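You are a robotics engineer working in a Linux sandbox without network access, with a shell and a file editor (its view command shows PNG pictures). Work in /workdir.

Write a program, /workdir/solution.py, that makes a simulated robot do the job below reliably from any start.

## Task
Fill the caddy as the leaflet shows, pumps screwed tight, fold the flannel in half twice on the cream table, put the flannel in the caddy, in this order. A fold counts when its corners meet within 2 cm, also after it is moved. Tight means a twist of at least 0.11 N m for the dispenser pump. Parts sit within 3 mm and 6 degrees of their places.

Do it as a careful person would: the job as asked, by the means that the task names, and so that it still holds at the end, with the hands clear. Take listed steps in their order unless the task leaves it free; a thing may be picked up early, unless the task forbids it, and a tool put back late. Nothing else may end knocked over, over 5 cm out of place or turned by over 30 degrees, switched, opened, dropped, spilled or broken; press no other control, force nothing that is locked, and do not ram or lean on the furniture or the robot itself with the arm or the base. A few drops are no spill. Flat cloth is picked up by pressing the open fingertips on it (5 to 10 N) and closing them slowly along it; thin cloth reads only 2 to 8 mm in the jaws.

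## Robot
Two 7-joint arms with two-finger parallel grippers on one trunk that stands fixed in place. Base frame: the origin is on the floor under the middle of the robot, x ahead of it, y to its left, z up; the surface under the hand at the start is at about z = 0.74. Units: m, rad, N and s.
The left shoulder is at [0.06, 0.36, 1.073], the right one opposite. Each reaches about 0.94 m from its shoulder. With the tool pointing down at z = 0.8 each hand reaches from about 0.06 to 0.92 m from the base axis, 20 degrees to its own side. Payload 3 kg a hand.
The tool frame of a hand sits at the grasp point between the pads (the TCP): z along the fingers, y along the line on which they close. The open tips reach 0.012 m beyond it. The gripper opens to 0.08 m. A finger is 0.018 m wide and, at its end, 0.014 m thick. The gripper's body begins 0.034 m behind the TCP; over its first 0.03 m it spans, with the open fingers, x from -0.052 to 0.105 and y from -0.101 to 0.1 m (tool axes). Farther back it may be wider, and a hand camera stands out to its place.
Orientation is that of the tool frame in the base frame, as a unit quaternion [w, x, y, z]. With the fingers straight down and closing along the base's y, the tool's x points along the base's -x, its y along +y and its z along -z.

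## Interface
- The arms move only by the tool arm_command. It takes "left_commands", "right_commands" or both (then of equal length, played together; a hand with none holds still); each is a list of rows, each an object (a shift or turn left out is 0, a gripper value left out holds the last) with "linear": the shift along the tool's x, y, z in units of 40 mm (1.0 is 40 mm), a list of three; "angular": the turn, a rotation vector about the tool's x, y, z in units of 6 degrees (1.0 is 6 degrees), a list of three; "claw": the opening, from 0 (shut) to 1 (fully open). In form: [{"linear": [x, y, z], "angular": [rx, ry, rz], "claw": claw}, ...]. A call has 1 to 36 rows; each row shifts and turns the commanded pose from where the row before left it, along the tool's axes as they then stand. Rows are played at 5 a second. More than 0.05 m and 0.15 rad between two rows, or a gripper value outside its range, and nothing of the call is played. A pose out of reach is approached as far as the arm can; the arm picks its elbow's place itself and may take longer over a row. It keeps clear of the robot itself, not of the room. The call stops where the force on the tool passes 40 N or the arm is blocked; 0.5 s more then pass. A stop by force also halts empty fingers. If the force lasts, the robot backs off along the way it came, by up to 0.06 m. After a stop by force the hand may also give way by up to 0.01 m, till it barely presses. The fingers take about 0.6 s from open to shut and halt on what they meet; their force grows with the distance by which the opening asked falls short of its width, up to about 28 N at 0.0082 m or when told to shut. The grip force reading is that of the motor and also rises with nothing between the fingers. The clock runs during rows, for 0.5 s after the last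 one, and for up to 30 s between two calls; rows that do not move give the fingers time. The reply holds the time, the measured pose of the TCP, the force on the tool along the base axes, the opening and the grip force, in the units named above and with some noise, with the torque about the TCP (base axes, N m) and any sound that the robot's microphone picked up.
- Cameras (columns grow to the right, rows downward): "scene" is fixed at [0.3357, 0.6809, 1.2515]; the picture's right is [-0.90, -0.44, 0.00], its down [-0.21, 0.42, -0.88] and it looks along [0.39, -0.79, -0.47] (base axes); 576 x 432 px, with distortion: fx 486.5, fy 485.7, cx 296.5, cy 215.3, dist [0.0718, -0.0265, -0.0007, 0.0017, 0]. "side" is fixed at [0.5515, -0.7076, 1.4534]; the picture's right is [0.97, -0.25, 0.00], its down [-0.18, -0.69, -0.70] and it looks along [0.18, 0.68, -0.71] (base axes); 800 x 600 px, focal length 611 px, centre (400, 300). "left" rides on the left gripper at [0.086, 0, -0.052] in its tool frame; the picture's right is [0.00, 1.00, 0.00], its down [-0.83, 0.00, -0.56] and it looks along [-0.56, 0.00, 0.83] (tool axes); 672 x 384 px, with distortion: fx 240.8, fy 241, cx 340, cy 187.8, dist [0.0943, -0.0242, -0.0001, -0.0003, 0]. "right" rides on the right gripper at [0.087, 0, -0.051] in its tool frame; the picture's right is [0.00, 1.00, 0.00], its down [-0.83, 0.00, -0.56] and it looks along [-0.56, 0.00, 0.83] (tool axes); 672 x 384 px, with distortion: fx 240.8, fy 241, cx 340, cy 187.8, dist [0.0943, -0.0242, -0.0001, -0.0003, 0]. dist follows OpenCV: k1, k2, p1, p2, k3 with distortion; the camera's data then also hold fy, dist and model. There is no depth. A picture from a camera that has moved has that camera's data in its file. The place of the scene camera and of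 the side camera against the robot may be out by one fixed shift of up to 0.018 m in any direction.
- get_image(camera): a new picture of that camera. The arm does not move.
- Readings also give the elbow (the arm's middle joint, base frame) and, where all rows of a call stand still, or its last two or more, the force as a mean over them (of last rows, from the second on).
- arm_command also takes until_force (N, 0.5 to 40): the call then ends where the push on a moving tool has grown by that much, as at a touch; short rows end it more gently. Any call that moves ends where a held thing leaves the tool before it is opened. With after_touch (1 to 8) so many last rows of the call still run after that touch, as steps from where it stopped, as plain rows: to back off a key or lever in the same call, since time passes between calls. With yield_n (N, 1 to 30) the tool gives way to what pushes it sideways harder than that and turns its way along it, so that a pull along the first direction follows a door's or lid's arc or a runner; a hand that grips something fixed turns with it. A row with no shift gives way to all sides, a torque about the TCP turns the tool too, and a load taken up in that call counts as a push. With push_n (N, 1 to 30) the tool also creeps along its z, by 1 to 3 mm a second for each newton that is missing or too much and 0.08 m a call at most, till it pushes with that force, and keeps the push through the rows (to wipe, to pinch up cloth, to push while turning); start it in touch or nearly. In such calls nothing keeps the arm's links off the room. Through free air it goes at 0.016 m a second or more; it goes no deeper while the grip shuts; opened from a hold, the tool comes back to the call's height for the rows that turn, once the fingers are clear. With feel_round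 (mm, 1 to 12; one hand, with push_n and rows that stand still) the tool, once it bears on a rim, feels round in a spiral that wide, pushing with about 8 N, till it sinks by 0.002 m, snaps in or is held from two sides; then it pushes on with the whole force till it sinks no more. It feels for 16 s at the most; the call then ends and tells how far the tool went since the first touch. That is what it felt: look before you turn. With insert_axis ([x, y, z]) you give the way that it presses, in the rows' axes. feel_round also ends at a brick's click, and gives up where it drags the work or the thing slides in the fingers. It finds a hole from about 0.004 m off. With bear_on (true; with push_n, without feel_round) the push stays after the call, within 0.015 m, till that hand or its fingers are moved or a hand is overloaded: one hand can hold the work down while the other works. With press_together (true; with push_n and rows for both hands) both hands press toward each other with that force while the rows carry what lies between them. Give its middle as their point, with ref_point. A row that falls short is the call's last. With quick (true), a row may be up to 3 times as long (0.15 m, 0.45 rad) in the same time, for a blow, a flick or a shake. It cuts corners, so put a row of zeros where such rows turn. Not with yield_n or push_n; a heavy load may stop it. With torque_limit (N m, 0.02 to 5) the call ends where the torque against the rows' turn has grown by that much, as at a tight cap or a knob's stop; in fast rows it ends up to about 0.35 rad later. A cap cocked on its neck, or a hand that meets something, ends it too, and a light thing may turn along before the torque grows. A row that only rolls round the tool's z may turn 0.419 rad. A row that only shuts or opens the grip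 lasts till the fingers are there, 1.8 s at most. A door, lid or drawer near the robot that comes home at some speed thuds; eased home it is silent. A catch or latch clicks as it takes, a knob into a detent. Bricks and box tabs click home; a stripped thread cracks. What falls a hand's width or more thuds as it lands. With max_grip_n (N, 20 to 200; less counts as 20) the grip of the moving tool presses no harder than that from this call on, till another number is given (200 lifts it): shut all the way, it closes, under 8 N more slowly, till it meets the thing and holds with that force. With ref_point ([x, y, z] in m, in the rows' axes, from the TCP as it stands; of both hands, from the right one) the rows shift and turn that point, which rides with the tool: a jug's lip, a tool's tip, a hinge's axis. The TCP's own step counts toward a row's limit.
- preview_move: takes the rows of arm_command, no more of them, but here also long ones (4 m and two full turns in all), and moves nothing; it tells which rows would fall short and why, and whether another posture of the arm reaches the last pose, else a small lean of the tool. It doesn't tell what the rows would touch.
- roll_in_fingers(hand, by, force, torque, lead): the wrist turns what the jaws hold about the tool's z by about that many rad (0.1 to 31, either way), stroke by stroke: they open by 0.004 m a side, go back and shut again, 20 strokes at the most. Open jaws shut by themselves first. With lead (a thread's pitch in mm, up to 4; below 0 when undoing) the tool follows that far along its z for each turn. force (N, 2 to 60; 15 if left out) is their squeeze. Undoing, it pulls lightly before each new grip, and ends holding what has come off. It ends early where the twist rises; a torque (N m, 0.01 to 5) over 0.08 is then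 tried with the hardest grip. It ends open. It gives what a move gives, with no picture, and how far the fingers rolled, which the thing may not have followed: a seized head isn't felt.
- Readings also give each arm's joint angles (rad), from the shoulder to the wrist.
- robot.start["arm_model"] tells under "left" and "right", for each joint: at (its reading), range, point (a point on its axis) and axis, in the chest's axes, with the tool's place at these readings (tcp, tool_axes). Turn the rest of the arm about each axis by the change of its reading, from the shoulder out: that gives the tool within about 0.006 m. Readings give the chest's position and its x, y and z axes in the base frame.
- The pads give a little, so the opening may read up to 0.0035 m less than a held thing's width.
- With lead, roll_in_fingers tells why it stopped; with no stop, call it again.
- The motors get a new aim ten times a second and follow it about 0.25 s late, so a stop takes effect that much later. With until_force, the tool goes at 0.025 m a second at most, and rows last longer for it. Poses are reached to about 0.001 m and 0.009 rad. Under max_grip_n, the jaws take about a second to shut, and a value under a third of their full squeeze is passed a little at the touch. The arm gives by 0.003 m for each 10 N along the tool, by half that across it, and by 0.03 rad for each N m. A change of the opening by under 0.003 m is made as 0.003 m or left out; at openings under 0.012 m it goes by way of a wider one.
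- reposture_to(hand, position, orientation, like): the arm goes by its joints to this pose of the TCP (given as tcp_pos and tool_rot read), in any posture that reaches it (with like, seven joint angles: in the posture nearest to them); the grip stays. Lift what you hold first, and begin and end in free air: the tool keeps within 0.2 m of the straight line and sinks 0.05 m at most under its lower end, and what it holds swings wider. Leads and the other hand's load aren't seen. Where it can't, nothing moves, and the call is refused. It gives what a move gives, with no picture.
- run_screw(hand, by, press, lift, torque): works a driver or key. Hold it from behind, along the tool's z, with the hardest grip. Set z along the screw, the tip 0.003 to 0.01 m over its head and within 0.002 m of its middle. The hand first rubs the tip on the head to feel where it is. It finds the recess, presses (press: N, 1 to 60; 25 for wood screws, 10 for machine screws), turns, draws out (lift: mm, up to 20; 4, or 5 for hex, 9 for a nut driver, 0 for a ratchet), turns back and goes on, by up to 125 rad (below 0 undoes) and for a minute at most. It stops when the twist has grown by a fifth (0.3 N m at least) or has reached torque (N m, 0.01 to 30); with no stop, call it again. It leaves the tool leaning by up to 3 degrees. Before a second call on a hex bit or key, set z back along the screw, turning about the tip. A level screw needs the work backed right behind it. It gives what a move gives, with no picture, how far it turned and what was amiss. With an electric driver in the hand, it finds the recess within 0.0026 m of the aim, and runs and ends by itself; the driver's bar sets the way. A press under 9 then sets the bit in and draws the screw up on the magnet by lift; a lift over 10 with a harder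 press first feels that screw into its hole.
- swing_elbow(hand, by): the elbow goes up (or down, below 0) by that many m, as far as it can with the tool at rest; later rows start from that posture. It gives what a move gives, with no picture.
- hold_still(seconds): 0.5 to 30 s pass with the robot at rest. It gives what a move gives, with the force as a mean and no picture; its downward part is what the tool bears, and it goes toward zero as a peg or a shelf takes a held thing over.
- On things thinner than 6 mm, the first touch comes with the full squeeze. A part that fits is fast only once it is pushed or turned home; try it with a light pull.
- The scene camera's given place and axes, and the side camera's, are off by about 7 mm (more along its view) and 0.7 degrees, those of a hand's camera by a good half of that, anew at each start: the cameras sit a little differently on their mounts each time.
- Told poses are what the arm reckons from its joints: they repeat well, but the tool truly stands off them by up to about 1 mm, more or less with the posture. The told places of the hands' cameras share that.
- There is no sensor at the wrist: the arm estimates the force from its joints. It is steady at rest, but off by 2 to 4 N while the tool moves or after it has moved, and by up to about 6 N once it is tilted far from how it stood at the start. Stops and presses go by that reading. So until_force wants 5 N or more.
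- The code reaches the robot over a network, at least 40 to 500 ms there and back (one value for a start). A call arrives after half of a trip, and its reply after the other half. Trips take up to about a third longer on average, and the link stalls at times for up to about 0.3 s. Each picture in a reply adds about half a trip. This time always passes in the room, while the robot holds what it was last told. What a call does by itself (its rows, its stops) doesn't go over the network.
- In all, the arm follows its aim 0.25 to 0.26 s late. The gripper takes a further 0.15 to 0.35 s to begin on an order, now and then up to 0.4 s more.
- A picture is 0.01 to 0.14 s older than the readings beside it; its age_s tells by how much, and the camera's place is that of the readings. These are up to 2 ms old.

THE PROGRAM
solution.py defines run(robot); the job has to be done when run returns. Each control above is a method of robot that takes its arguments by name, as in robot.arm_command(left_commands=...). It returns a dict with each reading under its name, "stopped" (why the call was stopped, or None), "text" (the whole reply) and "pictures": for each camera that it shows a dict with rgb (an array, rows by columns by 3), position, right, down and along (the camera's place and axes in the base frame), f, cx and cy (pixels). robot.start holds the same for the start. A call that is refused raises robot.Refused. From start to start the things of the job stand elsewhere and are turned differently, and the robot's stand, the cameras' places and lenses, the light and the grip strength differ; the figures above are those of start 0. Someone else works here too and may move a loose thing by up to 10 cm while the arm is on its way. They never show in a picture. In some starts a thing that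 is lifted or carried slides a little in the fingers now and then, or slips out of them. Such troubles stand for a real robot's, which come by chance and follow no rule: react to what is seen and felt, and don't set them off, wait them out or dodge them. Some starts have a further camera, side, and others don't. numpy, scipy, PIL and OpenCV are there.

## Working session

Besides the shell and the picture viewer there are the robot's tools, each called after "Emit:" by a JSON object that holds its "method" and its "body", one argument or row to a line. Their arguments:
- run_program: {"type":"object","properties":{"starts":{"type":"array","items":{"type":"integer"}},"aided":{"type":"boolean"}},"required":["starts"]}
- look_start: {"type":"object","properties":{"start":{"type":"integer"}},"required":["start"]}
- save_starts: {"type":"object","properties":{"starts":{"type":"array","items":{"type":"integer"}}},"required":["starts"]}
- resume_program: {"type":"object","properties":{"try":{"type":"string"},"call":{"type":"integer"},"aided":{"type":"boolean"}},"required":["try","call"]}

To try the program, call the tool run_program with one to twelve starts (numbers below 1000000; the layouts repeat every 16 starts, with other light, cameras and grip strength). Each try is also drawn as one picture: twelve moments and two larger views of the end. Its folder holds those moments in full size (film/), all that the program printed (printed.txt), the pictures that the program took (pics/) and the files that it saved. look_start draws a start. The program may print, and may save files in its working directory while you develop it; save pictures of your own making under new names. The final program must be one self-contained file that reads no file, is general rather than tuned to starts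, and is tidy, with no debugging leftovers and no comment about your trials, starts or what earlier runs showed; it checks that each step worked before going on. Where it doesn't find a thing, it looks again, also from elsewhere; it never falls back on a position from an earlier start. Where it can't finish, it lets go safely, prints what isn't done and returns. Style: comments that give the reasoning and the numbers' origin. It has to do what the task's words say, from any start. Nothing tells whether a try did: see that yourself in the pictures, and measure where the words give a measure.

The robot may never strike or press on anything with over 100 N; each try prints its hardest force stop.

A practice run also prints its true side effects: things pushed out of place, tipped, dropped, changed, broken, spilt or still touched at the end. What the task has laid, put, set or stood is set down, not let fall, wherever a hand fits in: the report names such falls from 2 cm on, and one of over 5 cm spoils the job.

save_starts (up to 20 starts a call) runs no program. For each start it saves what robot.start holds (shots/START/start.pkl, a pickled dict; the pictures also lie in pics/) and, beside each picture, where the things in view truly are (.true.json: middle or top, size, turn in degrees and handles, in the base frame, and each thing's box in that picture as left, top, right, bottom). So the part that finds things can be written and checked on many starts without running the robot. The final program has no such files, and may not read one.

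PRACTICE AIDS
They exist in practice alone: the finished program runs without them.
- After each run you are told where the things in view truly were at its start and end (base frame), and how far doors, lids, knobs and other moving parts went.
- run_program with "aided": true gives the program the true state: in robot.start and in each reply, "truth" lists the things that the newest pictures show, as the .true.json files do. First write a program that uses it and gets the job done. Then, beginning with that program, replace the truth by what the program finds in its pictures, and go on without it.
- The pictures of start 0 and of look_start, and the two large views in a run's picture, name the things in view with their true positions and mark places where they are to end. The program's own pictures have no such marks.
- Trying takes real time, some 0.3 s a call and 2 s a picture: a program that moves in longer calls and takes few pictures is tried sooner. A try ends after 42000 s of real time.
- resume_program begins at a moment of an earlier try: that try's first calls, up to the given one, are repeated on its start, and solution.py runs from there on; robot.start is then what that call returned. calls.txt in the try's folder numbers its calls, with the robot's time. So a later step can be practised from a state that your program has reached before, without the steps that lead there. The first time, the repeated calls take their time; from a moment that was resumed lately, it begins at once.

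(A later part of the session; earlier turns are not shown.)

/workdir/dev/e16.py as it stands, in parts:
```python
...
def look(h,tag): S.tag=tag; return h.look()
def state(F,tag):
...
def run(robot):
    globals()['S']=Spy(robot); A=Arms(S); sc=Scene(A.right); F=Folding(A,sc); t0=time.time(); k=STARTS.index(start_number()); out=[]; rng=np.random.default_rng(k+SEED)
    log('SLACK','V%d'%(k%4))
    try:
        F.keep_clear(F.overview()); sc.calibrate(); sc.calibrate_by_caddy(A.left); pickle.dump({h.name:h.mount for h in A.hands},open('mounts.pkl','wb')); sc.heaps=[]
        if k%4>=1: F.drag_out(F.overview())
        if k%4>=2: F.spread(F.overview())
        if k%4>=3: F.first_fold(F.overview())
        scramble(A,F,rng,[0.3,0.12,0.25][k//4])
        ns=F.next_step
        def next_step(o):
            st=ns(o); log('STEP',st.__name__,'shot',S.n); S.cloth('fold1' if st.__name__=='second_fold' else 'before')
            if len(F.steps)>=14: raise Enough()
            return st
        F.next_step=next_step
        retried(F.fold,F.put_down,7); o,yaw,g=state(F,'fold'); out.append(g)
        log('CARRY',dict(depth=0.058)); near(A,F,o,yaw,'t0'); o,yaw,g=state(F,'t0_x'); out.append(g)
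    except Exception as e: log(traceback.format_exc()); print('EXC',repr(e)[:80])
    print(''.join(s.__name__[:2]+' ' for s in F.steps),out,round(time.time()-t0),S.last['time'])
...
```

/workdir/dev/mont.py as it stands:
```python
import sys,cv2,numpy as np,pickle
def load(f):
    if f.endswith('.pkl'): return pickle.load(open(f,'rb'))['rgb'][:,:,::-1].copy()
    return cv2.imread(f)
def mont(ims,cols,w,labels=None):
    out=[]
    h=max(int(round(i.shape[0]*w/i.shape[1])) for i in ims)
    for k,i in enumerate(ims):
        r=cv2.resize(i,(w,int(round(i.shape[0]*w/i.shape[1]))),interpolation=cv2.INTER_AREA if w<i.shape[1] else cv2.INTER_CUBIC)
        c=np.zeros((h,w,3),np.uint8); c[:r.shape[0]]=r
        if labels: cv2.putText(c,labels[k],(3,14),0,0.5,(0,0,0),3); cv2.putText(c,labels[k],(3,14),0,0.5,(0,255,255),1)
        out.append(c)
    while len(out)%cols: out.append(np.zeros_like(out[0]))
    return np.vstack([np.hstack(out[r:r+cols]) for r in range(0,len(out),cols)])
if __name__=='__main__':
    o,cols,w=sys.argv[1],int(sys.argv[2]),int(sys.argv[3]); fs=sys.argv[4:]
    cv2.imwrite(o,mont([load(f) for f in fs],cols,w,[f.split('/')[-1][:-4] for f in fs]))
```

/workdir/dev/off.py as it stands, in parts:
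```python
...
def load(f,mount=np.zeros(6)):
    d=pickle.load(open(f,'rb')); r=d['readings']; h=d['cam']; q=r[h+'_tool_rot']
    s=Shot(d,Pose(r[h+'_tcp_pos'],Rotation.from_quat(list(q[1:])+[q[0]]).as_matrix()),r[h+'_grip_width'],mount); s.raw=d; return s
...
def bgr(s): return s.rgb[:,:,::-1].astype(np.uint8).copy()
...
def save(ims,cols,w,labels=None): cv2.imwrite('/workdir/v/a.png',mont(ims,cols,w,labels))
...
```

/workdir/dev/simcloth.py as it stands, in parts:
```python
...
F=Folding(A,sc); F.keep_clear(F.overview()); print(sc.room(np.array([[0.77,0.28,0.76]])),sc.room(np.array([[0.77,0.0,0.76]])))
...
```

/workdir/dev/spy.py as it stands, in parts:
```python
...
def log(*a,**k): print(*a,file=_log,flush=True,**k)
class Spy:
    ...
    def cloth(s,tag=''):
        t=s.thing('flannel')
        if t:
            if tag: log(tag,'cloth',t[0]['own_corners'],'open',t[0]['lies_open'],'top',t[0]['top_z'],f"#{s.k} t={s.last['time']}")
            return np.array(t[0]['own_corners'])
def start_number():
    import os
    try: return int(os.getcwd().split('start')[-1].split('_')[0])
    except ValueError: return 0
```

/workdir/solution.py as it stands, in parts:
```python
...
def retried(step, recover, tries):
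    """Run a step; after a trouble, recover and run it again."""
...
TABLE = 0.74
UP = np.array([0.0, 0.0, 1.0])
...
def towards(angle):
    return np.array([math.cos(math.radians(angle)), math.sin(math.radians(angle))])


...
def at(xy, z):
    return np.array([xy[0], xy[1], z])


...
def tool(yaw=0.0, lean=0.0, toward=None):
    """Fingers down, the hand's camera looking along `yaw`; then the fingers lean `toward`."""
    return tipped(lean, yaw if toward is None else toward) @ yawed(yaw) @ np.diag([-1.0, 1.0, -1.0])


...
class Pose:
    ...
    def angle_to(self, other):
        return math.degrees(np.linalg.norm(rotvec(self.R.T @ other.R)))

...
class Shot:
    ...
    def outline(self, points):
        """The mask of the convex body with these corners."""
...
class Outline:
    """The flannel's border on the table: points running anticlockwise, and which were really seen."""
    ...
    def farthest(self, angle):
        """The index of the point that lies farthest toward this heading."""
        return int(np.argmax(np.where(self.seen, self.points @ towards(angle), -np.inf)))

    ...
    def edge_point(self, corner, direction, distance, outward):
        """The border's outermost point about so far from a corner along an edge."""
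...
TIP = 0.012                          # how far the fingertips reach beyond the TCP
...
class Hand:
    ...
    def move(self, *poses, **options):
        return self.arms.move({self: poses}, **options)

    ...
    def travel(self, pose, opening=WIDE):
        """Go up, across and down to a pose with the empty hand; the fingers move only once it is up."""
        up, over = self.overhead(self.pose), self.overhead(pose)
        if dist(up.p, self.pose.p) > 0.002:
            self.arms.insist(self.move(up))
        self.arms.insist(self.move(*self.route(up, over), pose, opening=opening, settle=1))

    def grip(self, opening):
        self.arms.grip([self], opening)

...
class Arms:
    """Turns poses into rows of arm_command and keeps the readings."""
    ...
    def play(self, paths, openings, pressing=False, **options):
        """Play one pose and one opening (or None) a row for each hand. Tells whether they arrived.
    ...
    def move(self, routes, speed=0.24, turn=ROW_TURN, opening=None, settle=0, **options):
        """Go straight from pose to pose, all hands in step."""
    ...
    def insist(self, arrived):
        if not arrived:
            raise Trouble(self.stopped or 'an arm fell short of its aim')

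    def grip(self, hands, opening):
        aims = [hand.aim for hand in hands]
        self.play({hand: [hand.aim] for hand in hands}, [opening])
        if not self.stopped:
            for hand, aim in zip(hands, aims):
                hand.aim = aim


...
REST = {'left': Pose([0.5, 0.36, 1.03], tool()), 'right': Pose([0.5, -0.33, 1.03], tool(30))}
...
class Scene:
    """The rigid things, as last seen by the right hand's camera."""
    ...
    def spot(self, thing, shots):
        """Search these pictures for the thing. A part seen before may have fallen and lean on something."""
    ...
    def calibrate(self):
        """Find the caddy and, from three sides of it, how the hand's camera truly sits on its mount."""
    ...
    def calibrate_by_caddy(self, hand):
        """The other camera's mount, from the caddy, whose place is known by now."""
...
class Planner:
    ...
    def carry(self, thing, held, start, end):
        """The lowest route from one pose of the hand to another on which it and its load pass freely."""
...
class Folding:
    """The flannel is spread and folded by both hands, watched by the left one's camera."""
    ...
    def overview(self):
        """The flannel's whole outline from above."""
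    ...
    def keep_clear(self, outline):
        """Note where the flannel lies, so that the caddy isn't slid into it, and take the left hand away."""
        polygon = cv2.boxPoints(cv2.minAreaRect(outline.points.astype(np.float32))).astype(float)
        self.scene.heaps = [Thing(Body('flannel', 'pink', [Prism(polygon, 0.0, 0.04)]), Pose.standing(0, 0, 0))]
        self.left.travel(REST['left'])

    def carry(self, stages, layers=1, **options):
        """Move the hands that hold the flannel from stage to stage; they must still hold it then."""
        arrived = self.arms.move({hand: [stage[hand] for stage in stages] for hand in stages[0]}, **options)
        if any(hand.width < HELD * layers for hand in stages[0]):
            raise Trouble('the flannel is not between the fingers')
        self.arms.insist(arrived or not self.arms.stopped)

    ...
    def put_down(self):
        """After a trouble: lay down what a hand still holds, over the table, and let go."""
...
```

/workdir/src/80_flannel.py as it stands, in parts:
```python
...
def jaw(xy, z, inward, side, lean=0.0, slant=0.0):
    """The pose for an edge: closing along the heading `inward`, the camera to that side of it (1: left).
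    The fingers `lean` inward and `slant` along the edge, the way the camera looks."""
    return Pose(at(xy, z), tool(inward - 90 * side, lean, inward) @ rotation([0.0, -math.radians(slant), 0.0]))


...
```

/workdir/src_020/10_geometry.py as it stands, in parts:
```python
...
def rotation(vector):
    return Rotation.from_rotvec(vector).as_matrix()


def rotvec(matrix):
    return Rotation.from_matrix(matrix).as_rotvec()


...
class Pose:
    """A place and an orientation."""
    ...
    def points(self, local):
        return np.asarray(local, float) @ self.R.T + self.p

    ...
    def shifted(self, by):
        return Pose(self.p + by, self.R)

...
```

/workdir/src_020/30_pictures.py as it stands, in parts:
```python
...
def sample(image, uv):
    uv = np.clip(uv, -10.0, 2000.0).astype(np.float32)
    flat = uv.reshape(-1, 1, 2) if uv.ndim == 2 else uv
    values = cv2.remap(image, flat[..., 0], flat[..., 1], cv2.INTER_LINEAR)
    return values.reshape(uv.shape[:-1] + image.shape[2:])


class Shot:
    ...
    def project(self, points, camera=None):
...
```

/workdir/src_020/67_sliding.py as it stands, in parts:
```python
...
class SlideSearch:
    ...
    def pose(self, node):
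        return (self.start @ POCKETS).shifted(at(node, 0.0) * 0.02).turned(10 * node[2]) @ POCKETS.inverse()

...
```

```bash
cd /workdir; cat > /tmp/ik.py <<'E'
from off import *
from scipy.optimize import least_squares
st=pickle.load(open('/workdir/shots/0/start.pkl','rb'))
def model(h):
    m=st['arm_model'][h]; return m
def fk(h,q,all=False):
    m=model(h); T=Pose([0,0,0],np.eye(3)); pts=[]
    for a,p,ax,qq in zip(m['at'],m['point'],m['axis'],q):
        R=rotation(np.array(ax)*(qq-a)); p=np.array(p); pts.append(T.points(p)+st['chest position']); T=T@Pose(p-R@p,R)
    P=(T@Pose(m['tcp'],np.array(m['tool_axes']).T)).shifted(np.array(st['chest position']))
    return (P,pts) if all else P
def ik(h,pose,q0,margin=0.03):
    rg=np.array(model(h)['range']); q0=np.clip(q0,rg[:,0]+margin+1e-3,rg[:,1]-margin-1e-3)
    f=lambda q:np.r_[(fk(h,q).p-pose.p)*100,rotvec(fk(h,q).R.T@pose.R)*30,(q-q0)*0.01]
    r=least_squares(f,q0,bounds=(rg[:,0]+margin,rg[:,1]-margin)); return r.x,np.linalg.norm(r.fun[:6])
if __name__=='__main__':
  print(np.array(model('right')['range']).T, np.array(model('left')['range']).T)
  for h,side in(('right',-1),('right',1),('left',1),('left',-1)):
    for y in (0.04,):
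      q=np.array(model(h)['at'])
      for th in (0,15,30,45,60,70,80,90):
        q,e=ik(h,jaw([0.55,y],0.755,0,side,th),q); print(h,side,y,th,q,'%.2f'%e,fk(h,q,1)[1][3])
  q=np.array(model('right')['at'])
  for th in (0,30,45,60,70):
        q,e=ik('right',jaw([0.76,-0.3],0.82,0,-1,th),q); print(th,q,'%.2f'%e)
E
./py /tmp/ik.py; grep '^#8[3-9]' runs/028_start0/rows.txt | cut -c1-220
```

```text
[[-2.86 -1.73 -2.86  0.1  -2.86 -0.58 -3.65]
 [ 2.86  1.73  2.86  3.04  2.86  3.12  2.08]] [[-2.86 -1.73 -2.86  0.1  -2.86 -0.58 -3.65]
 [ 2.86  1.73  2.86  3.04  2.86  3.12  2.08]]
right -1 0.04 0 [ 0.38  0.78  0.3   1.84 -0.39  0.58 -0.64] 0.00 [ 0.31 -0.23  1.24]
right -1 0.04 15 [ 0.63  0.73  0.03  1.95 -0.63  0.31 -0.33] 0.00 [ 0.28 -0.2   1.25]
right -1 0.04 30 [ 1.15  0.81 -0.51  2.01 -0.75  0.03  0.02] 0.00 [ 0.21 -0.12  1.24]
right -1 0.04 45 [ 1.29  0.88 -0.64  1.89 -1.67  0.15  1.04] 0.00 [ 0.19 -0.1   1.22]
right -1 0.04 60 [ 1.41  0.92 -0.65  1.92 -1.9   0.42  1.37] 0.00 [ 0.16 -0.08  1.21]
right -1 0.04 70 [ 1.48  0.98 -0.67  1.94 -1.91  0.6   1.46] 0.00 [ 0.14 -0.07  1.2 ]
right -1 0.04 80 [ 1.55  1.06 -0.67  1.94 -1.87  0.78  1.52] 0.00 [ 0.12 -0.05  1.17]
right -1 0.04 90 [ 1.59  1.15 -0.67  1.92 -1.8   0.95  1.56] 0.00 [ 0.1  -0.04  1.14]
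right 1 0.04 0 [ 0.93  0.77 -0.25  1.84  0.33  0.57  2.05] 0.00 [ 0.24 -0.15  1.24]
right 1 0.04 15 [ 1.2   0.81 -0.45  1.97  0.45  0.27  2.05] 0.00 [ 0.2  -0.11  1.24]
right 1 0.04 30 [ 1.42  0.93 -0.6   2.03  0.62  0.01  2.05] 0.00 [ 0.15 -0.08  1.21]
right 1 0.04 45 [ 1.59  1.13 -0.69  2.03  0.84 -0.19  2.05] 0.00 [ 0.11 -0.05  1.15]
right 1 0.04 60 [ 1.78  1.41 -0.81  1.95  1.14 -0.28  2.05] 0.00 [ 0.05 -0.03  1.07]
right 1 0.04 70 [ 1.69  1.48 -0.71  1.75  1.55 -0.51  1.64] 0.00 [ 0.08 -0.04  1.04]
right 1 0.04 80 [ 1.77  1.7  -0.83  1.61  1.84 -0.55  1.52] 0.39 [ 0.06 -0.05  0.98]
right 1 0.04 90 [ 1.82  1.7  -0.85  1.7   1.76 -0.55  1.64] 4.81 [ 0.04 -0.05  0.98]
left 1 0.04 0 [ 0.19  0.7   0.36  2.02 -0.5   0.5  -0.66] 0.00 [0.31 0.28 1.26]
left 1 0.04 15 [ 0.49  0.65  0.03  2.12 -0.79  0.21 -0.29] 0.00 [0.29 0.24 1.28]
left 1 0.04 30 [ 0.56  0.66 -0.04  2.05 -1.68  0.23  0.59] 0.00 [0.28 0.23 1.27]
left 1 0.04 45 [ 0.59  0.65  0.02  2.09 -2.12  0.5   1.06] 0.00 [0.27 0.22 1.28]
left 1 0.04 60 [ 0.67  0.67  0.02  2.15 -2.28  0.83  1.28] 0.00 [0.26 0.2  1.27]
left 1 0.04 70 [ 0.74  0.71  0.01  2.18 -2.31  1.05  1.37] 0.00 [0.26 0.18 1.26]
left 1 0.04 80 [ 0.8   0.78 -0.    2.18 -2.31  1.27  1.44] 0.00 [0.26 0.16 1.24]
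left 1 0.04 90 [ 0.86  0.87 -0.02  2.15 -2.29  1.48  1.49] 0.00 [0.25 0.14 1.21]
left -1 0.04 0 [ 0.85  0.68 -0.25  2.03  0.34  0.47  1.92] 0.00 [0.25 0.18 1.27]
left -1 0.04 15 [ 1.01  0.7  -0.35  2.16  0.35  0.13  1.99] 0.00 [0.22 0.15 1.27]
left -1 0.04 30 [ 1.21  0.8  -0.47  2.23  0.44 -0.18  2.05] 0.00 [0.19 0.11 1.24]
left -1 0.04 45 [ 1.35  0.97 -0.53  2.23  0.64 -0.45  2.05] 0.00 [0.17 0.08 1.19]
left -1 0.04 60 [ 1.55  1.22 -0.63  2.13  0.94 -0.55  2.05] 1.24 [0.11 0.04 1.12]
left -1 0.04 70 [ 1.71  1.46 -0.72  2.03  1.2  -0.55  2.05] 1.63 [0.07 0.03 1.05]
left -1 0.04 80 [ 1.83  1.7  -0.79  1.94  1.44 -0.55  2.05] 0.81 [0.04 0.05 0.98]
left -1 0.04 90 [ 1.87  1.7  -0.82  1.96  1.52 -0.55  2.  ] 4.59 [0.03 0.05 0.98]
0 [-0.14  0.81  0.27  1.55 -0.27  0.81 -1.34] 0.00
30 [ 0.11  0.72 -0.07  1.92 -0.31 -0.03 -1.19] 0.00
45 [ 0.32  0.81 -0.27  1.99 -0.11 -0.42 -1.24] 0.00
60 [ 0.52  0.93 -0.47  1.93 -0.   -0.55 -1.14] 4.35
70 [ 1.14  1.7  -1.24  1.88 -0.   -0.55 -0.03] 7.32
#83 t=145.0 arm_ r3 p=[0.6349, 0.0389, 0.7652] F=[1.0, 0.8, 1.0] w=0.0798 g=0.0 j=[0.66, 0.855, -0.052, 1.644, -0.066, 0.531, -0.969] 
#84 t=146.2 arm_ r3 p=[0.6354, 0.0395, 0.7586] F=[-1.0, -2.1, 12.2] w=0.0798 g=0.1 j=[0.653, 0.871, -0.044, 1.635, -0.063, 0.522, -0.972] 
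#85 t=150.0 arm_ r11 p=[0.6643, 0.0453, 0.7602] F=[-2.8, 0.3, 18.2] w=0.0145 g=26.0 j=[0.639, 0.932, -0.049, 1.522, -0.073, 0.543, -0.983] 
#86 t=150.8 arm_ r1 p=[0.6643, 0.0453, 0.7602] F=[-2.5, 0.5, 17.9] w=0.0145 g=26.2 j=[0.639, 0.932, -0.049, 1.522, -0.073, 0.543, -0.983] 
#87 t=151.8 arm_ r2 p=[0.6637, 0.0427, 0.7742] F=[0.2, 0.5, 0.4] w=0.0132 g=22.8 j=[0.634, 0.899, -0.044, 1.536, -0.073, 0.574, -0.988] 
#89 t=156.1 arm_ r17 p=[0.6878, -0.0575, 1.0005] F=[0.0, 1.0, 0.9] w=0.0132 g=22.8 j=[0.456, 0.518, -0.009, 1.518, 0.003, 1.101, -1.208] 
```

```bash
cd /workdir; cat > dev/e17a.py <<'E'
def run(robot):
    globals()['S']=S_=Spy(robot); A=Arms(S_); R=A.right
    A.left.travel(REST['left'])
    def go(tag,*p):
        t=S.last['time']; ok=R.move(*p,settle=1); print(tag,ok,A.stopped,'%.0fs'%(S.last['time']-t),np.round(S.last['right_joint angles'],1),np.round(S.last['right_elbow'],2),round(R.pose.angle_to(p[-1])))
    for th in (45,60,90):
        go('up',jaw([0.62,0.04],0.95,0,-1,0))
        go('front',jaw([0.5,0.04],0.9,0,-1,0))
        go('pitch%d'%th,jaw([0.5,0.04],0.8,0,-1,th))
        go('in',jaw([0.53,0.04],0.755,0,-1,th))
        go('lift',jaw([0.53,0.04],0.8,0,-1,th),jaw([0.6,0.04],1.04,0,-1,min(th,60)))
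        go('over',jaw([0.87,-0.3],1.04,0,-1,min(th,60)))
        go('low',jaw([0.87,-0.3],0.95,0,-1,min(th,60)),jaw([0.76,-0.3],0.92,0,-1,min(th,60)))
        R.move(R.pose.shifted(UP*0.08))
E
cat src/[0-9]*.py dev/spy.py dev/e17a.py > solution.py
```

```text
(no output)
```

Emit:
{"method": "run_program", "body": {
  "starts": [0],
  "aided": true
}}

```text
start 0: the program ran to its end; ended at 51 s after 25 calls; force stops 0; side effects: none; picture: runs/030_start0/film.png
truly, at the start (base frame, m): caddy middle [0.823, -0.261, 0.755], turned -95.0 degrees; hand wash bottle middle [0.597, -0.214, 0.789], turned -89.0 degrees; hand lotion bottle middle [0.65, -0.313, 0.789], turned -86.0 degrees; soap bar middle [0.634, -0.119, 0.771], turned -3.0 degrees; dispenser pump middle [0.641, -0.386, 0.805], turned -90.0 degrees; dispenser pump middle [0.641, -0.446, 0.805], turned -90.0 degrees; flannel middle [0.765, 0.273, 0.761], its own corners [[0.864, 0.297, 0.744], [0.808, 0.173, 0.743], [0.818, 0.22, 0.769], [0.692, 0.39, 0.743]], 31% lying open; cream table top [0.915, -0.02, 0.74], turned -90.0 degrees; caddy top [0.82, -0.292, 0.746], turned -95.0 degrees; pump holder middle [0.648, -0.416, 0.777], turned -90.0 degrees
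truly, at the end (base frame, m): caddy middle [0.823, -0.261, 0.755], turned -95.0 degrees; hand wash bottle middle [0.597, -0.214, 0.789], turned -89.0 degrees; hand lotion bottle middle [0.65, -0.313, 0.789], turned -86.0 degrees; soap bar middle [0.634, -0.119, 0.771], turned -3.0 degrees; dispenser pump middle [0.641, -0.386, 0.805], turned -90.0 degrees; dispenser pump middle [0.641, -0.446, 0.805], turned -90.0 degrees; flannel middle [0.765, 0.273, 0.761], its own corners [[0.864, 0.297, 0.744], [0.808, 0.173, 0.743], [0.818, 0.22, 0.769], [0.692, 0.39, 0.743]], 31% lying open; cream table top [0.915, -0.02, 0.74], turned -90.0 degrees; caddy top [0.82, -0.292, 0.746], turned -95.0 degrees; pump holder middle [0.648, -0.416, 0.777], turned -90.0 degrees
up True None 3s [ 0.3  0.6  0.4  1.6 -0.2  1.  -0.8] [ 0.28 -0.26  1.3 ] 0
front True None 1s [ 0.3  0.4  0.4  2.  -0.2  0.7 -0.7] [ 0.23 -0.27  1.34] 0
pitch45 True None 2s [ 1.   0.6 -0.3  2.1 -1.7  0.4  0.9] [ 0.2  -0.17  1.29] 1
in True None 1s [ 1.   0.7 -0.3  2.  -1.8  0.4  1. ] [ 0.23 -0.15  1.26] 0
lift True None 2s [ 0.9  0.2 -0.2  2.  -1.1  0.5 -0. ] [ 0.17 -0.26  1.36] 0
over True None 3s [-0.1  0.6  0.1  1.6 -0.5  0.2 -1.1] [ 0.31 -0.37  1.28] 0
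low True None 2s [ 0.4  0.6 -0.4  2.  -0.6 -0.3 -0.8] [ 0.29 -0.3   1.3 ] 0
up True None 2s [ 0.4  0.6  0.2  1.6 -0.2  1.  -0.9] [ 0.27 -0.24  1.3 ] 0
front True None 1s [ 0.5  0.4  0.3  2.1 -0.1  0.7 -0.7] [ 0.22 -0.25  1.34] 0
pitch60 True None 2s [ 1.3  0.6 -0.4  2.1 -1.9  0.6  1.2] [ 0.16 -0.13  1.28] 0
in True None 1s [ 1.3  0.8 -0.4  2.  -1.9  0.6  1.3] [ 0.18 -0.1   1.24] 0
lift True None 2s [ 1.2  0.3 -0.6  2.  -1.6  0.5  0.5] [ 0.15 -0.23  1.36] 0
over True None 3s [ 0.3  0.8 -0.5  1.2 -2.1 -0.3  0.8] [ 0.34 -0.31  1.24] 0
low True None 2s [-0.2  0.5  0.3  1.8 -2.8  0.3  1.1] [ 0.29 -0.38  1.3 ] 0
up True None 3s [ 0.3  0.6  0.4  1.6 -0.2  1.  -0.8] [ 0.28 -0.26  1.3 ] 0
front True None 1s [ 0.3  0.4  0.4  2.  -0.2  0.7 -0.7] [ 0.23 -0.27  1.34] 0
pitch90 True None 3s [ 1.2  0.8 -0.2  2.1 -2.   1.4  1.4] [ 0.18 -0.1   1.24] 0
in True None 1s [ 1.1  0.9 -0.2  2.  -2.1  1.3  1.4] [ 0.2  -0.09  1.2 ] 0
lift True None 2s [ 0.9  0.2 -0.2  2.  -1.6  0.6  0.5] [ 0.17 -0.25  1.36] 0
over True None 3s [ 0.3  0.8 -0.6  1.2 -1.9 -0.3  0.6] [ 0.33 -0.31  1.25] 0
low True None 2s [-0.2  0.5  0.3  1.8 -2.7  0.3  1.1] [ 0.29 -0.39  1.3 ] 0
```

```bash
cd /workdir; sed -n '1,/^lower_corner=lc/p' dev/e16.py > dev/e17.py; cat >> dev/e17.py <<'E'
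EDGE=0.565
def rel(tag):
    c=S.cloth(tag)
def face(A,F,outline,inward,tag,grip=90,lay=45,rel=45,depth=0.05,over=0.03,press=0.015):
    hand=A.right; ahead,leftward=towards(inward),towards(inward+90)
    corner=outline.points[outline.farthest(inward-135)]
    hand.travel(Pose(at(corner+leftward*0.07+ahead*0.06,TABLE+0.12),tool(inward)),0.06)
    close=Outline(look(hand,tag+'c'),0.022); corner=close.points[close.farthest(inward-135)]
    edge=close.edge_point(corner,leftward,depth,-ahead); spot=edge+leftward*(0.07-depth)+ahead*0.055
    pose=Pose(at(spot,TABLE+TIP+press),tool(inward))
    hand.move(pose.shifted(UP*0.025)); hand.move(pose,speed=0.04,settle=2,pressing=True); log('  pressed',hand.force,hand.pose.p); S.cloth('  pressed')
    hand.move(Pose([EDGE-over+0.055,spot[1],pose.p[2]],tool(0)),speed=0.05,settle=1,pressing=True); log('  slid',hand.force,hand.pose.p)
    y=spot[1]-(0.07-depth)
    hand.move(hand.aim.shifted(UP*0.03),Pose([0.56,spot[1],0.86],tool(0)),speed=0.1,settle=1); look(hand,tag+'s'); S.cloth('  slid')
    def J(x,z,th,y=y): return jaw([x,y],z,0,-1,th)
    def tip(th,x=EDGE-0.004,z=0.748): p=J(x,z,th); return p.shifted(-p.R[:,2]*TIP)
    A.insist(hand.move(J(0.49,0.86,10),J(0.48,0.75,90),opening=0.075))
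    A.insist(hand.move(tip(90,z=0.743),speed=0.1,settle=1)); look(hand,tag+'a'); S.cloth('  about')
    ws=np.linspace(0.075,0.026,6)[1:]
    A.play({hand:[tip(90,z=0.743+0.0016*(i+1)) for i in range(5)]},list(ws))
    if grip<90: hand.move(tip(grip,z=0.754),turn=6)
    hand.grip(0.0); F.holders=[hand]; look(hand,tag+'p'); log('  pinched',hand.width); S.cloth('  up')
    F.carry([{hand:J(0.565,0.80,(grip+lay)/2)},{hand:J(0.62,0.87,lay)},{hand:J(0.65,0.93,lay)}],2,speed=0.1,turn=5)
    F.carry([{hand:J(0.62,1.0,lay,-0.02)}],2,speed=0.15,settle=1); look(hand,tag+'h'); S.cloth('  hang')
    def low(th): return TABLE+0.006+max(0.103*math.sin(math.radians(th))-0.034*math.cos(math.radians(th)),0.032)
    E,yy=0.615,0.06; xe=E+0.016+0.4*(low(rel)-TABLE)
    F.carry([{hand:J(E+0.12,0.93,lay,yy)},{hand:J(E+0.12,0.89,lay,yy)}],2,speed=0.15,settle=2)
    F.carry([{hand:J(E+0.115,0.858,lay,yy)},{hand:J(E+0.05,max(0.815,low(lay)),lay,yy)},{hand:J(xe,low(rel),rel,yy)}],2,speed=0.07,turn=5,settle=1); look(hand,tag+'l'); S.cloth('  laid')
    hand.grip(0.036); F.holders=[]; look(hand,tag+'o'); S.cloth('  open')
    hand.move(hand.pose.shifted([-0.035,0,0.012]),hand.pose.shifted([-0.06,0,0.05]),speed=0.05)
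    hand.move(J(0.56,0.92,10,yy))
VAR=[dict(grip=90,lay=45,rel=45),dict(grip=50,lay=45,rel=45),dict(grip=90,lay=60,rel=60),dict(grip=65,lay=50,rel=28)]
STARTS=[0,4,5,16,20,21,32,36,37,48,52,53]
def run(robot):
    globals()['S']=Spy(robot); A=Arms(S); sc=Scene(A.right); F=Folding(A,sc); t0=time.time(); k=STARTS.index(start_number()); out=[]
    log('SLACK','V%d'%(k%4))
    try:
        F.keep_clear(F.overview()); sc.calibrate(); sc.calibrate_by_caddy(A.left); pickle.dump({h.name:h.mount for h in A.hands},open('mounts.pkl','wb')); sc.heaps=[]
        f2=F.second_fold; F.second_fold=lambda o:(S.cloth('fold1'),f2(o))
        retried(F.fold,F.put_down,2); o,yaw,g=state(F,'fold'); out.append(g)
        for i in range(2):
            kw=VAR[(k+i*(1+k//4))%len(VAR)]; log('CARRY',kw)
            try: face(A,F,o,yaw,'t%d'%i,**kw)
            except Trouble as e: log('  !',e); F.put_down(); F.folds=2
            o,yaw,g=state(F,'t%d_x'%i); out.append(g)
            if g>45: break
    except Exception as e: log(traceback.format_exc()); print('EXC',str(e)[:80])
    print(out,round(time.time()-t0),S.last['time'])
E
cat src/[0-9]*.py dev/spy.py dev/e17.py > solution.py; cat /tmp/both.sh; cat dev/simcloth.py | head -60; ls dev/sim*.py; wc -l dev/fake.py dev/sim.py
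```

```text
#!/bin/bash
cd /workdir; f=${3:-dev/sim.py}
./py $f "range($1,$2,2)" > /tmp/s0.txt 2>&1 & ./py $f "range($1+1,$2,2)" > /tmp/s1.txt 2>&1; wait; sort -n /tmp/s0.txt /tmp/s1.txt
from sim import *
import off
d='/workdir/runs/011_start%s/'%sys.argv[1]; M=pickle.load(open(d+'mounts.pkl','rb'))
seq=iter('heap heap heap brought a0hl a0hr spread0 bhl bhr halfl halfr nearl nearr fold1 chl arc2 fold2 fold2 dhr end'.split())
def look(h):
    t=next(seq); s=load(d+f'shot_{t}.pkl',M[h.name]); assert s.raw['cam']==h.name,t
    print(t,'pose diff',(h.pose.p-s.hand.p)*1000,round(h.pose.angle_to(s.hand),1)); return s
Hand.look=look
k=int(sys.argv[1])%16; st=Stub(k); A=st.A=Arms(st); sc=st.sc=Scene(A.right); st.sliding=True; st.w=0.007
sc.caddy.pose=layout(k)[0]; sc.lotion.pose=sc.caddy.pose@Pose.standing(POCKET_X,POCKET_Y,0,FLOOR); sc.load=[sc.lotion]
F=Folding(A,sc); F.keep_clear(F.overview()); print(sc.room(np.array([[0.77,0.28,0.76]])),sc.room(np.array([[0.77,0.0,0.76]])))
F.fold(); F.lay_in_tray(); F.check_in_tray(); print(st.notes,st.s['time'])
dev/sim.py
dev/simcloth.py
dev/simfall.py
dev/simrect.py
  33 dev/fake.py
  91 dev/sim.py
 124 total
```

Emit:
{"method": "run_program", "body": {
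  "starts": [0,4],
  "aided": true
}}

```text
start 0: the program ran to its end; ended at 168 s after 97 calls; force stops 4, the hardest at 59 N; side effects: none; picture: runs/031_start0/film.png
truly, at the start (base frame, m): caddy middle [0.823, -0.261, 0.755], turned -95.0 degrees; hand wash bottle middle [0.597, -0.214, 0.789], turned -89.0 degrees; hand lotion bottle middle [0.65, -0.313, 0.789], turned -86.0 degrees; soap bar middle [0.634, -0.119, 0.771], turned -3.0 degrees; dispenser pump middle [0.641, -0.386, 0.805], turned -90.0 degrees; dispenser pump middle [0.641, -0.446, 0.805], turned -90.0 degrees; flannel middle [0.765, 0.273, 0.761], its own corners [[0.864, 0.297, 0.744], [0.808, 0.173, 0.743], [0.818, 0.22, 0.769], [0.692, 0.39, 0.743]], 31% lying open; cream table top [0.915, -0.02, 0.74], turned -90.0 degrees; caddy top [0.82, -0.292, 0.746], turned -95.0 degrees; pump holder middle [0.648, -0.416, 0.777], turned -90.0 degrees
truly, at the end (base frame, m): caddy middle [0.823, -0.261, 0.755], turned -95.0 degrees; hand wash bottle middle [0.597, -0.214, 0.789], turned -89.0 degrees; hand lotion bottle middle [0.65, -0.313, 0.789], turned -86.0 degrees; soap bar middle [0.634, -0.119, 0.771], turned -3.0 degrees; dispenser pump middle [0.641, -0.386, 0.805], turned -90.0 degrees; dispenser pump middle [0.641, -0.446, 0.805], turned -90.0 degrees; flannel middle [0.608, 0.054, 0.753], its own corners [[0.542, -0.014, 0.762], [0.542, -0.011, 0.755], [0.544, -0.007, 0.749], [0.54, -0.003, 0.734]], 27% lying open; cream table top [0.915, -0.02, 0.74], turned -90.0 degrees; caddy top [0.82, -0.292, 0.746], turned -95.0 degrees
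EXC stopped in row 2 (right hand): the force on the tool passed its limit at 43 N (t
[12] 1066 167.8

start 4: the program ran to its end; ended at 210 s after 125 calls; force stops 5, the hardest at 46 N; side effects: none; picture: runs/031_start4/film.png
truly, at the start (base frame, m): caddy middle [0.851, -0.329, 0.755], turned -92.0 degrees; hand wash bottle middle [0.633, -0.181, 0.789], turned -79.0 degrees; hand lotion bottle middle [0.636, -0.295, 0.789], turned -102.0 degrees; soap bar middle [0.705, -0.157, 0.771], turned 8.0 degrees; dispenser pump middle [0.639, -0.427, 0.805], turned -108.0 degrees; dispenser pump middle [0.62, -0.484, 0.805], turned -108.0 degrees; flannel middle [0.765, 0.273, 0.761], its own corners [[0.864, 0.296, 0.744], [0.808, 0.173, 0.743], [0.818, 0.22, 0.769], [0.692, 0.39, 0.743]], 31% lying open; cream table top [0.915, -0.02, 0.74], turned -90.0 degrees; caddy top [0.85, -0.36, 0.746], turned -92.0 degrees; pump holder middle [0.636, -0.457, 0.777], turned -108.0 degrees
truly, at the end (base frame, m): caddy middle [0.851, -0.329, 0.755], turned -92.0 degrees; hand wash bottle middle [0.633, -0.181, 0.789], turned -79.0 degrees; hand lotion bottle middle [0.636, -0.295, 0.789], turned -102.0 degrees; soap bar middle [0.705, -0.157, 0.771], turned 8.0 degrees; dispenser pump middle [0.639, -0.427, 0.805], turned -108.0 degrees; dispenser pump middle [0.62, -0.484, 0.805], turned -108.0 degrees; flannel middle [0.617, 0.083, 0.752], its own corners [[0.545, 0.019, 0.757], [0.57, 0.014, 0.754], [0.564, 0.017, 0.749], [0.534, 0.025, 0.739]], 28% lying open; cream table top [0.915, -0.02, 0.74], turned -90.0 degrees; caddy top [0.85, -0.36, 0.746], turned -92.0 degrees
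EXC stopped in row 2 (right hand): the force on the tool passed its limit at 41 N (t
[8, 38] 1296 210.4
```

```bash
cd /workdir; for k in 0 4; do sed -n '/^STATE fold/,$p' runs/031_start$k/log.txt | grep -v 'shot \|File\|^    ' | cut -c1-260; done; tail -n 8 runs/031_start0/rows.txt | cut -c1-330; cat > /tmp/v2.py <<'E'
from off import *
ims=[];lab=[]
for spec in sys.argv[2:]:
    k,tags=spec.split(':')
    for t in tags.split(','):
        f=f'/workdir/runs/{sys.argv[1]}_start{k}/shot_{t}.pkl'
        if not os.path.exists(f): continue
        ims.append(bgr(load(f))[:,100:580]); lab.append(f'{k} {t}')
save(ims,4,400,lab)
E
./py /tmp/v2.py 031 0:t0c,t0s,t0a 4:t0c,t0s,t0a,t0p,t0h,t0l,t0o,t0_x,t1s
```

```text
STATE fold [[5, -11], [3, -8], [5, -4]] z [19, 12, 6] gap 12 yaw -1 sides [0.142 0.145] [0.679 0.052] t 136.5
CARRY {'grip': 90, 'lay': 45, 'rel': 45}
  pressed [1.7 0.7 3.3] [0.6645 0.0535 0.7684]
  pressed cloth [[0.614, -0.012, 0.766], [0.612, -0.009, 0.759], [0.613, -0.005, 0.749], [0.608, -0.001, 0.743]] open 0.27 top 0.786 #84 t=145.1
  slid [ 2.3 -0.4  4.9] [0.5911 0.0527 0.7684]
  slid cloth [[0.539, -0.013, 0.762], [0.538, -0.01, 0.755], [0.54, -0.006, 0.748], [0.539, -0.002, 0.731]] open 0.27 top 0.786 #87 t=149.5
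  about cloth [[0.539, -0.013, 0.762], [0.538, -0.01, 0.755], [0.54, -0.006, 0.748], [0.539, -0.002, 0.731]] open 0.27 top 0.786 #90 t=156.5
#91 t=158.0 stopped in row 4 (right hand): the force on the tool passed its limit at 44 N (the readings are from after the stop); the commanded pose is now the measured one
  pinched 0.0378
  up cloth [[0.538, -0.01, 0.761], [0.538, -0.009, 0.753], [0.54, -0.006, 0.746], [0.539, -0.002, 0.729]] open 0.26 top 0.784 #93 t=163.6
#94 t=164.9 stopped in row 3 (right hand): the force on the tool passed its limit at 59 N (the readings are from after the stop); the commanded pose is now the measured one
  ! stopped in row 3 (right hand): the force on the tool passed its limit at 59 N (the readings are from after the stop); the commanded pose is now the measured one
#95 t=166.1 stopped in row 3 (right hand): the force on the tool passed its limit at 45 N (the readings are from after the stop); the commanded pose is now the measured one
#97 t=167.8 stopped in row 2 (right hand): the force on the tool passed its limit at 43 N (the readings are from after the stop); the commanded pose is now the measured one
Traceback (most recent call last):
<run_path>.Trouble: stopped in row 2 (right hand): the force on the tool passed its limit at 43 N (the readings are from after the stop); the commanded pose is now the measured one

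STATE fold [[3, -2], [8, -2], [5, 2]] z [18, 12, 6] gap 8 yaw -1 sides [0.14  0.145] [0.675 0.063] t 134.1
CARRY {'grip': 50, 'lay': 45, 'rel': 45}
  pressed [-1.3 -0.3  5.3] [0.6585 0.0587 0.7683]
  pressed cloth [[0.61, 0.002, 0.766], [0.613, 0.001, 0.757], [0.609, 0.006, 0.75], [0.604, 0.004, 0.743]] open 0.27 top 0.784 #85 t=142.3
  slid [2.3 1.9 4.3] [0.591  0.0596 0.7684]
  slid cloth [[0.54, 0.002, 0.761], [0.546, 0.001, 0.755], [0.543, 0.006, 0.748], [0.54, 0.005, 0.734]] open 0.27 top 0.783 #88 t=146.5
  about cloth [[0.54, 0.002, 0.761], [0.546, 0.001, 0.755], [0.543, 0.006, 0.748], [0.54, 0.005, 0.734]] open 0.27 top 0.783 #91 t=153.3
#92 t=154.9 stopped in row 5 (right hand): the force on the tool passed its limit at 43 N (the readings are from after the stop); the commanded pose is now the measured one
  pinched 0.0094
  up cloth [[0.546, 0.002, 0.774], [0.549, 0.001, 0.765], [0.547, 0.006, 0.76], [0.541, 0.01, 0.753]] open 0.26 top 0.781 #95 t=158.5
  hang cloth [[0.616, -0.058, 1.011], [0.619, -0.059, 1.001], [0.615, -0.053, 0.996], [0.611, -0.051, 0.993]] open 0.14 top 1.013 #98 t=163.0
  laid cloth [[0.648, 0.023, 0.807], [0.651, 0.022, 0.797], [0.648, 0.027, 0.792], [0.643, 0.029, 0.789]] open 0.24 top 0.807 #101 t=168.7
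  open cloth [[0.648, 0.021, 0.801], [0.652, 0.019, 0.784], [0.647, 0.024, 0.78], [0.632, 0.034, 0.785]] open 0.25 top 0.802 #103 t=170.0
t0_x cloth [[0.627, 0.022, 0.761], [0.641, 0.018, 0.754], [0.636, 0.023, 0.749], [0.608, 0.036, 0.743]] open 0.29 top 0.775 #107 t=177.6
STATE t0_x [[21, -11], [35, -13], [30, -8]] z [18, 11, 6] gap 38 yaw -9 sides [0.14  0.162] [0.696 0.079] t 177.6
CARRY {'grip': 90, 'lay': 60, 'rel': 60}
  pressed [-0.8  0.7  3.6] [0.6756 0.0951 0.7682]
  pressed cloth [[0.627, 0.024, 0.765], [0.641, 0.018, 0.754], [0.636, 0.023, 0.749], [0.608, 0.036, 0.743]] open 0.29 top 0.775 #112 t=185.8
  slid [ 2.8 -0.6  3. ] [0.5911 0.095  0.7679]
  slid cloth [[0.554, 0.015, 0.761], [0.569, 0.013, 0.754], [0.563, 0.018, 0.749], [0.533, 0.026, 0.739]] open 0.28 top 0.775 #115 t=190.4
  about cloth [[0.554, 0.015, 0.761], [0.569, 0.013, 0.754], [0.563, 0.018, 0.749], [0.533, 0.026, 0.739]] open 0.28 top 0.775 #118 t=197.4
#119 t=199.2 stopped in row 5 (right hand): the force on the tool passed its limit at 44 N (the readings are from after the stop); the commanded pose is now the measured one
  pinched 0.0347
  up cloth [[0.543, 0.023, 0.762], [0.568, 0.014, 0.755], [0.563, 0.018, 0.749], [0.533, 0.026, 0.739]] open 0.28 top 0.775 #121 t=204.8
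#122 t=205.8 stopped in row 2 (right hand): the force on the tool passed its limit at 46 N (the readings are from after the stop); the commanded pose is now the measured one
  ! stopped in row 2 (right hand): the force on the tool passed its limit at 46 N (the readings are from after the stop); the commanded pose is now the measured one
#123 t=207.2 stopped in row 2 (right hand): the force on the tool passed its limit at 43 N (the readings are from after the stop); the commanded pose is now the measured one
#125 t=210.4 stopped in row 2 (right hand): the force on the tool passed its limit at 41 N (the readings are from after the stop); the commanded pose is now the measured one
Traceback (most recent call last):
<run_path>.Trouble: stopped in row 2 (right hand): the force on the tool passed its limit at 41 N (the readings are from after the stop); the commanded pose is now the measured one

#88 t=154.9 arm_ r23 p=[0.4805, 0.034, 0.7511] F=[-0.6, 1.6, -0.3] w=0.075 g=0.0 j=[1.752, 1.112, -0.658, 2.054, -1.696, 0.988, 1.581] 
#89 t=156.5 arm_ r5 p=[0.5487, 0.0325, 0.7421] F=[-1.0, 1.0, 0.0] w=0.075 g=0.1 j=[1.614, 1.196, -0.686, 1.909, -1.777, 0.927, 1.588] 
#91 t=158.0 arm_ r5 p=[0.5497, 0.0332, 0.7354] F=[0.3, 0.8, 0.1] w=0.0487 g=0.4 j=[1.604, 1.208, -0.677, 1.894, -1.778, 0.923, 1.588] stopped in row 4 (right hand): the force on the tool passed its limit at 44 N (the readings are from after the stop); the commanded pose is now the measured one
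#92 t=163.6 arm_ r1 p=[0.5493, 0.0329, 0.7313] F=[2.4, 3.6, -11.5] w=0.0378 g=28.4 j=[1.6, 1.211, -0.674, 1.89, -1.782, 0.915, 1.587] 
#94 t=164.9 arm_ r14 p=[0.5507, 0.0329, 0.7319] F=[5.4, 5.8, -8.8] w=0.0384 g=26.6 j=[1.574, 1.162, -0.674, 1.906, -1.833, 0.84, 1.581] stopped in row 3 (right hand): the force on the tool passed its limit at 59 N (the readings are from after the stop); the commanded pose is now the measured one
#95 t=166.1 arm_ r3 p=[0.5513, 0.0327, 0.7354] F=[-1.3, 0.3, -0.6] w=0.0468 g=2.8 j=[1.569, 1.147, -0.675, 1.915, -1.855, 0.829, 1.588] stopped in row 3 (right hand): the force on the tool passed its limit at 45 N (the readings are from after the stop); the commanded pose is now the measured one
#96 t=166.9 arm_ r1 p=[0.551, 0.0323, 0.7366] F=[0.1, 0.5, -1.2] w=0.0504 g=0.5 j=[1.571, 1.143, -0.677, 1.92, -1.855, 0.829, 1.588] 
#97 t=167.8 arm_ l20 p=[0.4984, 0.3597, 1.0299] F=[-1.3, -1.6, -1.3] w=0.08 g=0.0 j=[0.834, -0.398, -0.803, 2.475, -0.346, 0.981, 0.274] r20 p=[0.5499, 0.0306, 0.7424] F=[-0.6, 1.5, -0.5] w=0.08 g=0.0 j=[1.573, 1.121, -0.681, 1.937, -1.871, 0.82, 1.588] stopped in row 2 (right hand): the force on the tool passed its limit at 43 
```

View /workdir/v/a.png

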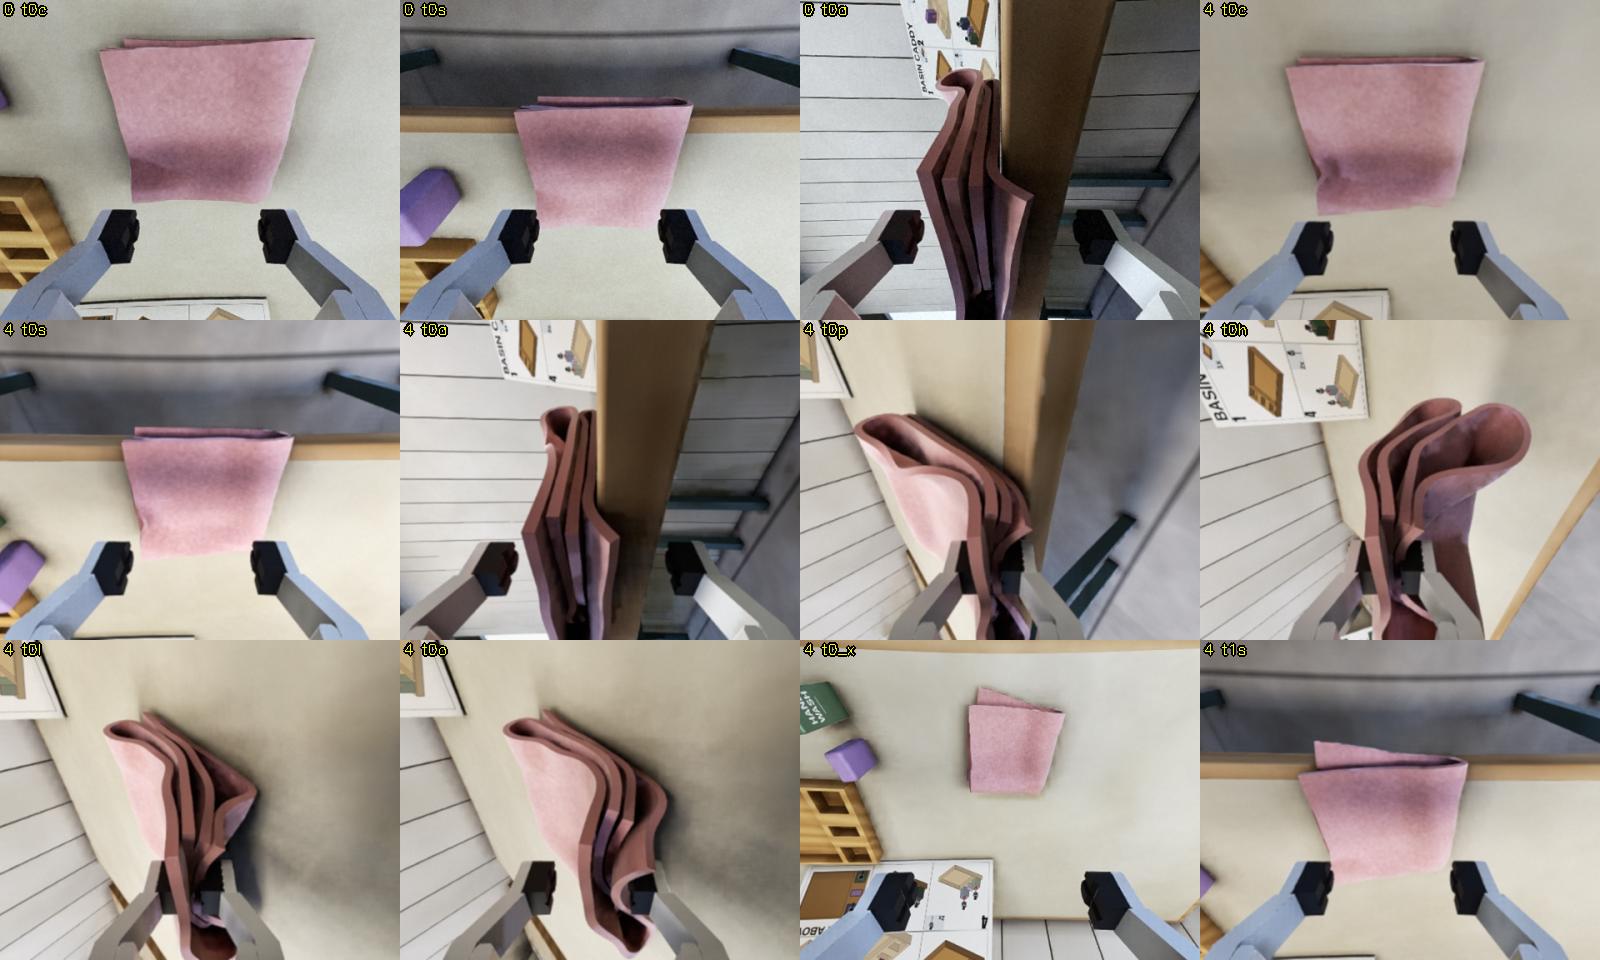

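```bash
cd /workdir; cat > /tmp/v3.py <<'E'
from off import *
for k in (0,4):
    d=f'/workdir/runs/031_start{k}/'; M=pickle.load(open(d+'mounts.pkl','rb'))
    s=load(d+'shot_t0s.pkl',M['right']); xs=np.arange(0.55,0.584,0.001)
    for y in (-0.05,0.17):
        c=np.mean([sample(s.rgb,s.project(np.c_[xs,0*xs+y+dy,0*xs+TABLE])) for dy in np.arange(-0.01,0.01,0.002)],0)
        print(k,y,s.camera.p,' '.join('%d:%d/%d'%(round(x*1000),a[0],a[2]) for x,a in zip(xs,c)))
E
./py /tmp/v3.py; grep -h -o '"name": "cream table", "top": [^}]*' shots/*/pics/*scene*.true.json | sort | uniq -c
```

```text
0 -0.05 [0.48 0.05 0.91] 550:74/53 551:77/56 552:77/57 553:78/56 554:82/52 555:100/59 556:129/79 557:146/92 558:155/100 559:155/100 560:153/97 561:152/96 562:150/94 563:148/92 564:146/90 565:145/89 566:144/87 567:141/85 568:140/84 569:137/81 570:132/78 571:132/90 572:153/127 573:160/144 574:158/146 575:157/145 576:158/146 577:157/146 578:156/144 579:156/143 580:155/143 581:154/142 582:155/142 583:157/144
0 0.17 [0.48 0.05 0.91] 550:81/50 551:80/48 552:82/45 553:118/70 554:145/90 555:163/104 556:171/110 557:170/111 558:171/113 559:174/116 560:173/117 561:174/119 562:174/119 563:174/120 564:175/122 565:176/124 566:175/122 567:173/122 568:172/124 569:170/135 570:180/161 571:184/176 572:184/180 573:184/180 574:183/180 575:183/179 576:184/180 577:184/180 578:183/180 579:183/180 580:184/180 581:184/180 582:184/180 583:185/181
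4 -0.05 [0.47 0.06 0.91] 550:118/90 551:121/93 552:122/91 553:130/92 554:150/102 555:168/111 556:179/116 557:184/116 558:184/114 559:185/114 560:185/113 561:183/111 562:181/110 563:179/108 564:178/106 565:177/104 566:175/102 567:172/99 568:168/97 569:166/104 570:177/130 571:192/161 572:197/173 573:195/175 574:194/174 575:194/173 576:194/173 577:194/173 578:194/173 579:193/172 580:193/171 581:193/171 582:193/170 583:193/171
4 0.17 [0.47 0.06 0.91] 550:103/64 551:102/64 552:107/65 553:125/76 554:151/92 555:171/104 556:182/112 557:188/116 558:190/119 559:192/122 560:193/125 561:194/126 562:193/127 563:193/128 564:194/129 565:194/130 566:195/131 567:195/132 568:193/133 569:191/139 570:196/157 571:204/179 572:206/189 573:206/191 574:206/192 575:206/192 576:206/192 577:205/191 578:204/190 579:204/190 580:204/190 581:205/190 582:206/191 583:207/192
     56 "name": "cream table", "top": [0.915, -0.02, 0.74], "size": [1.28, 0.7], "yaw": -90.0
```

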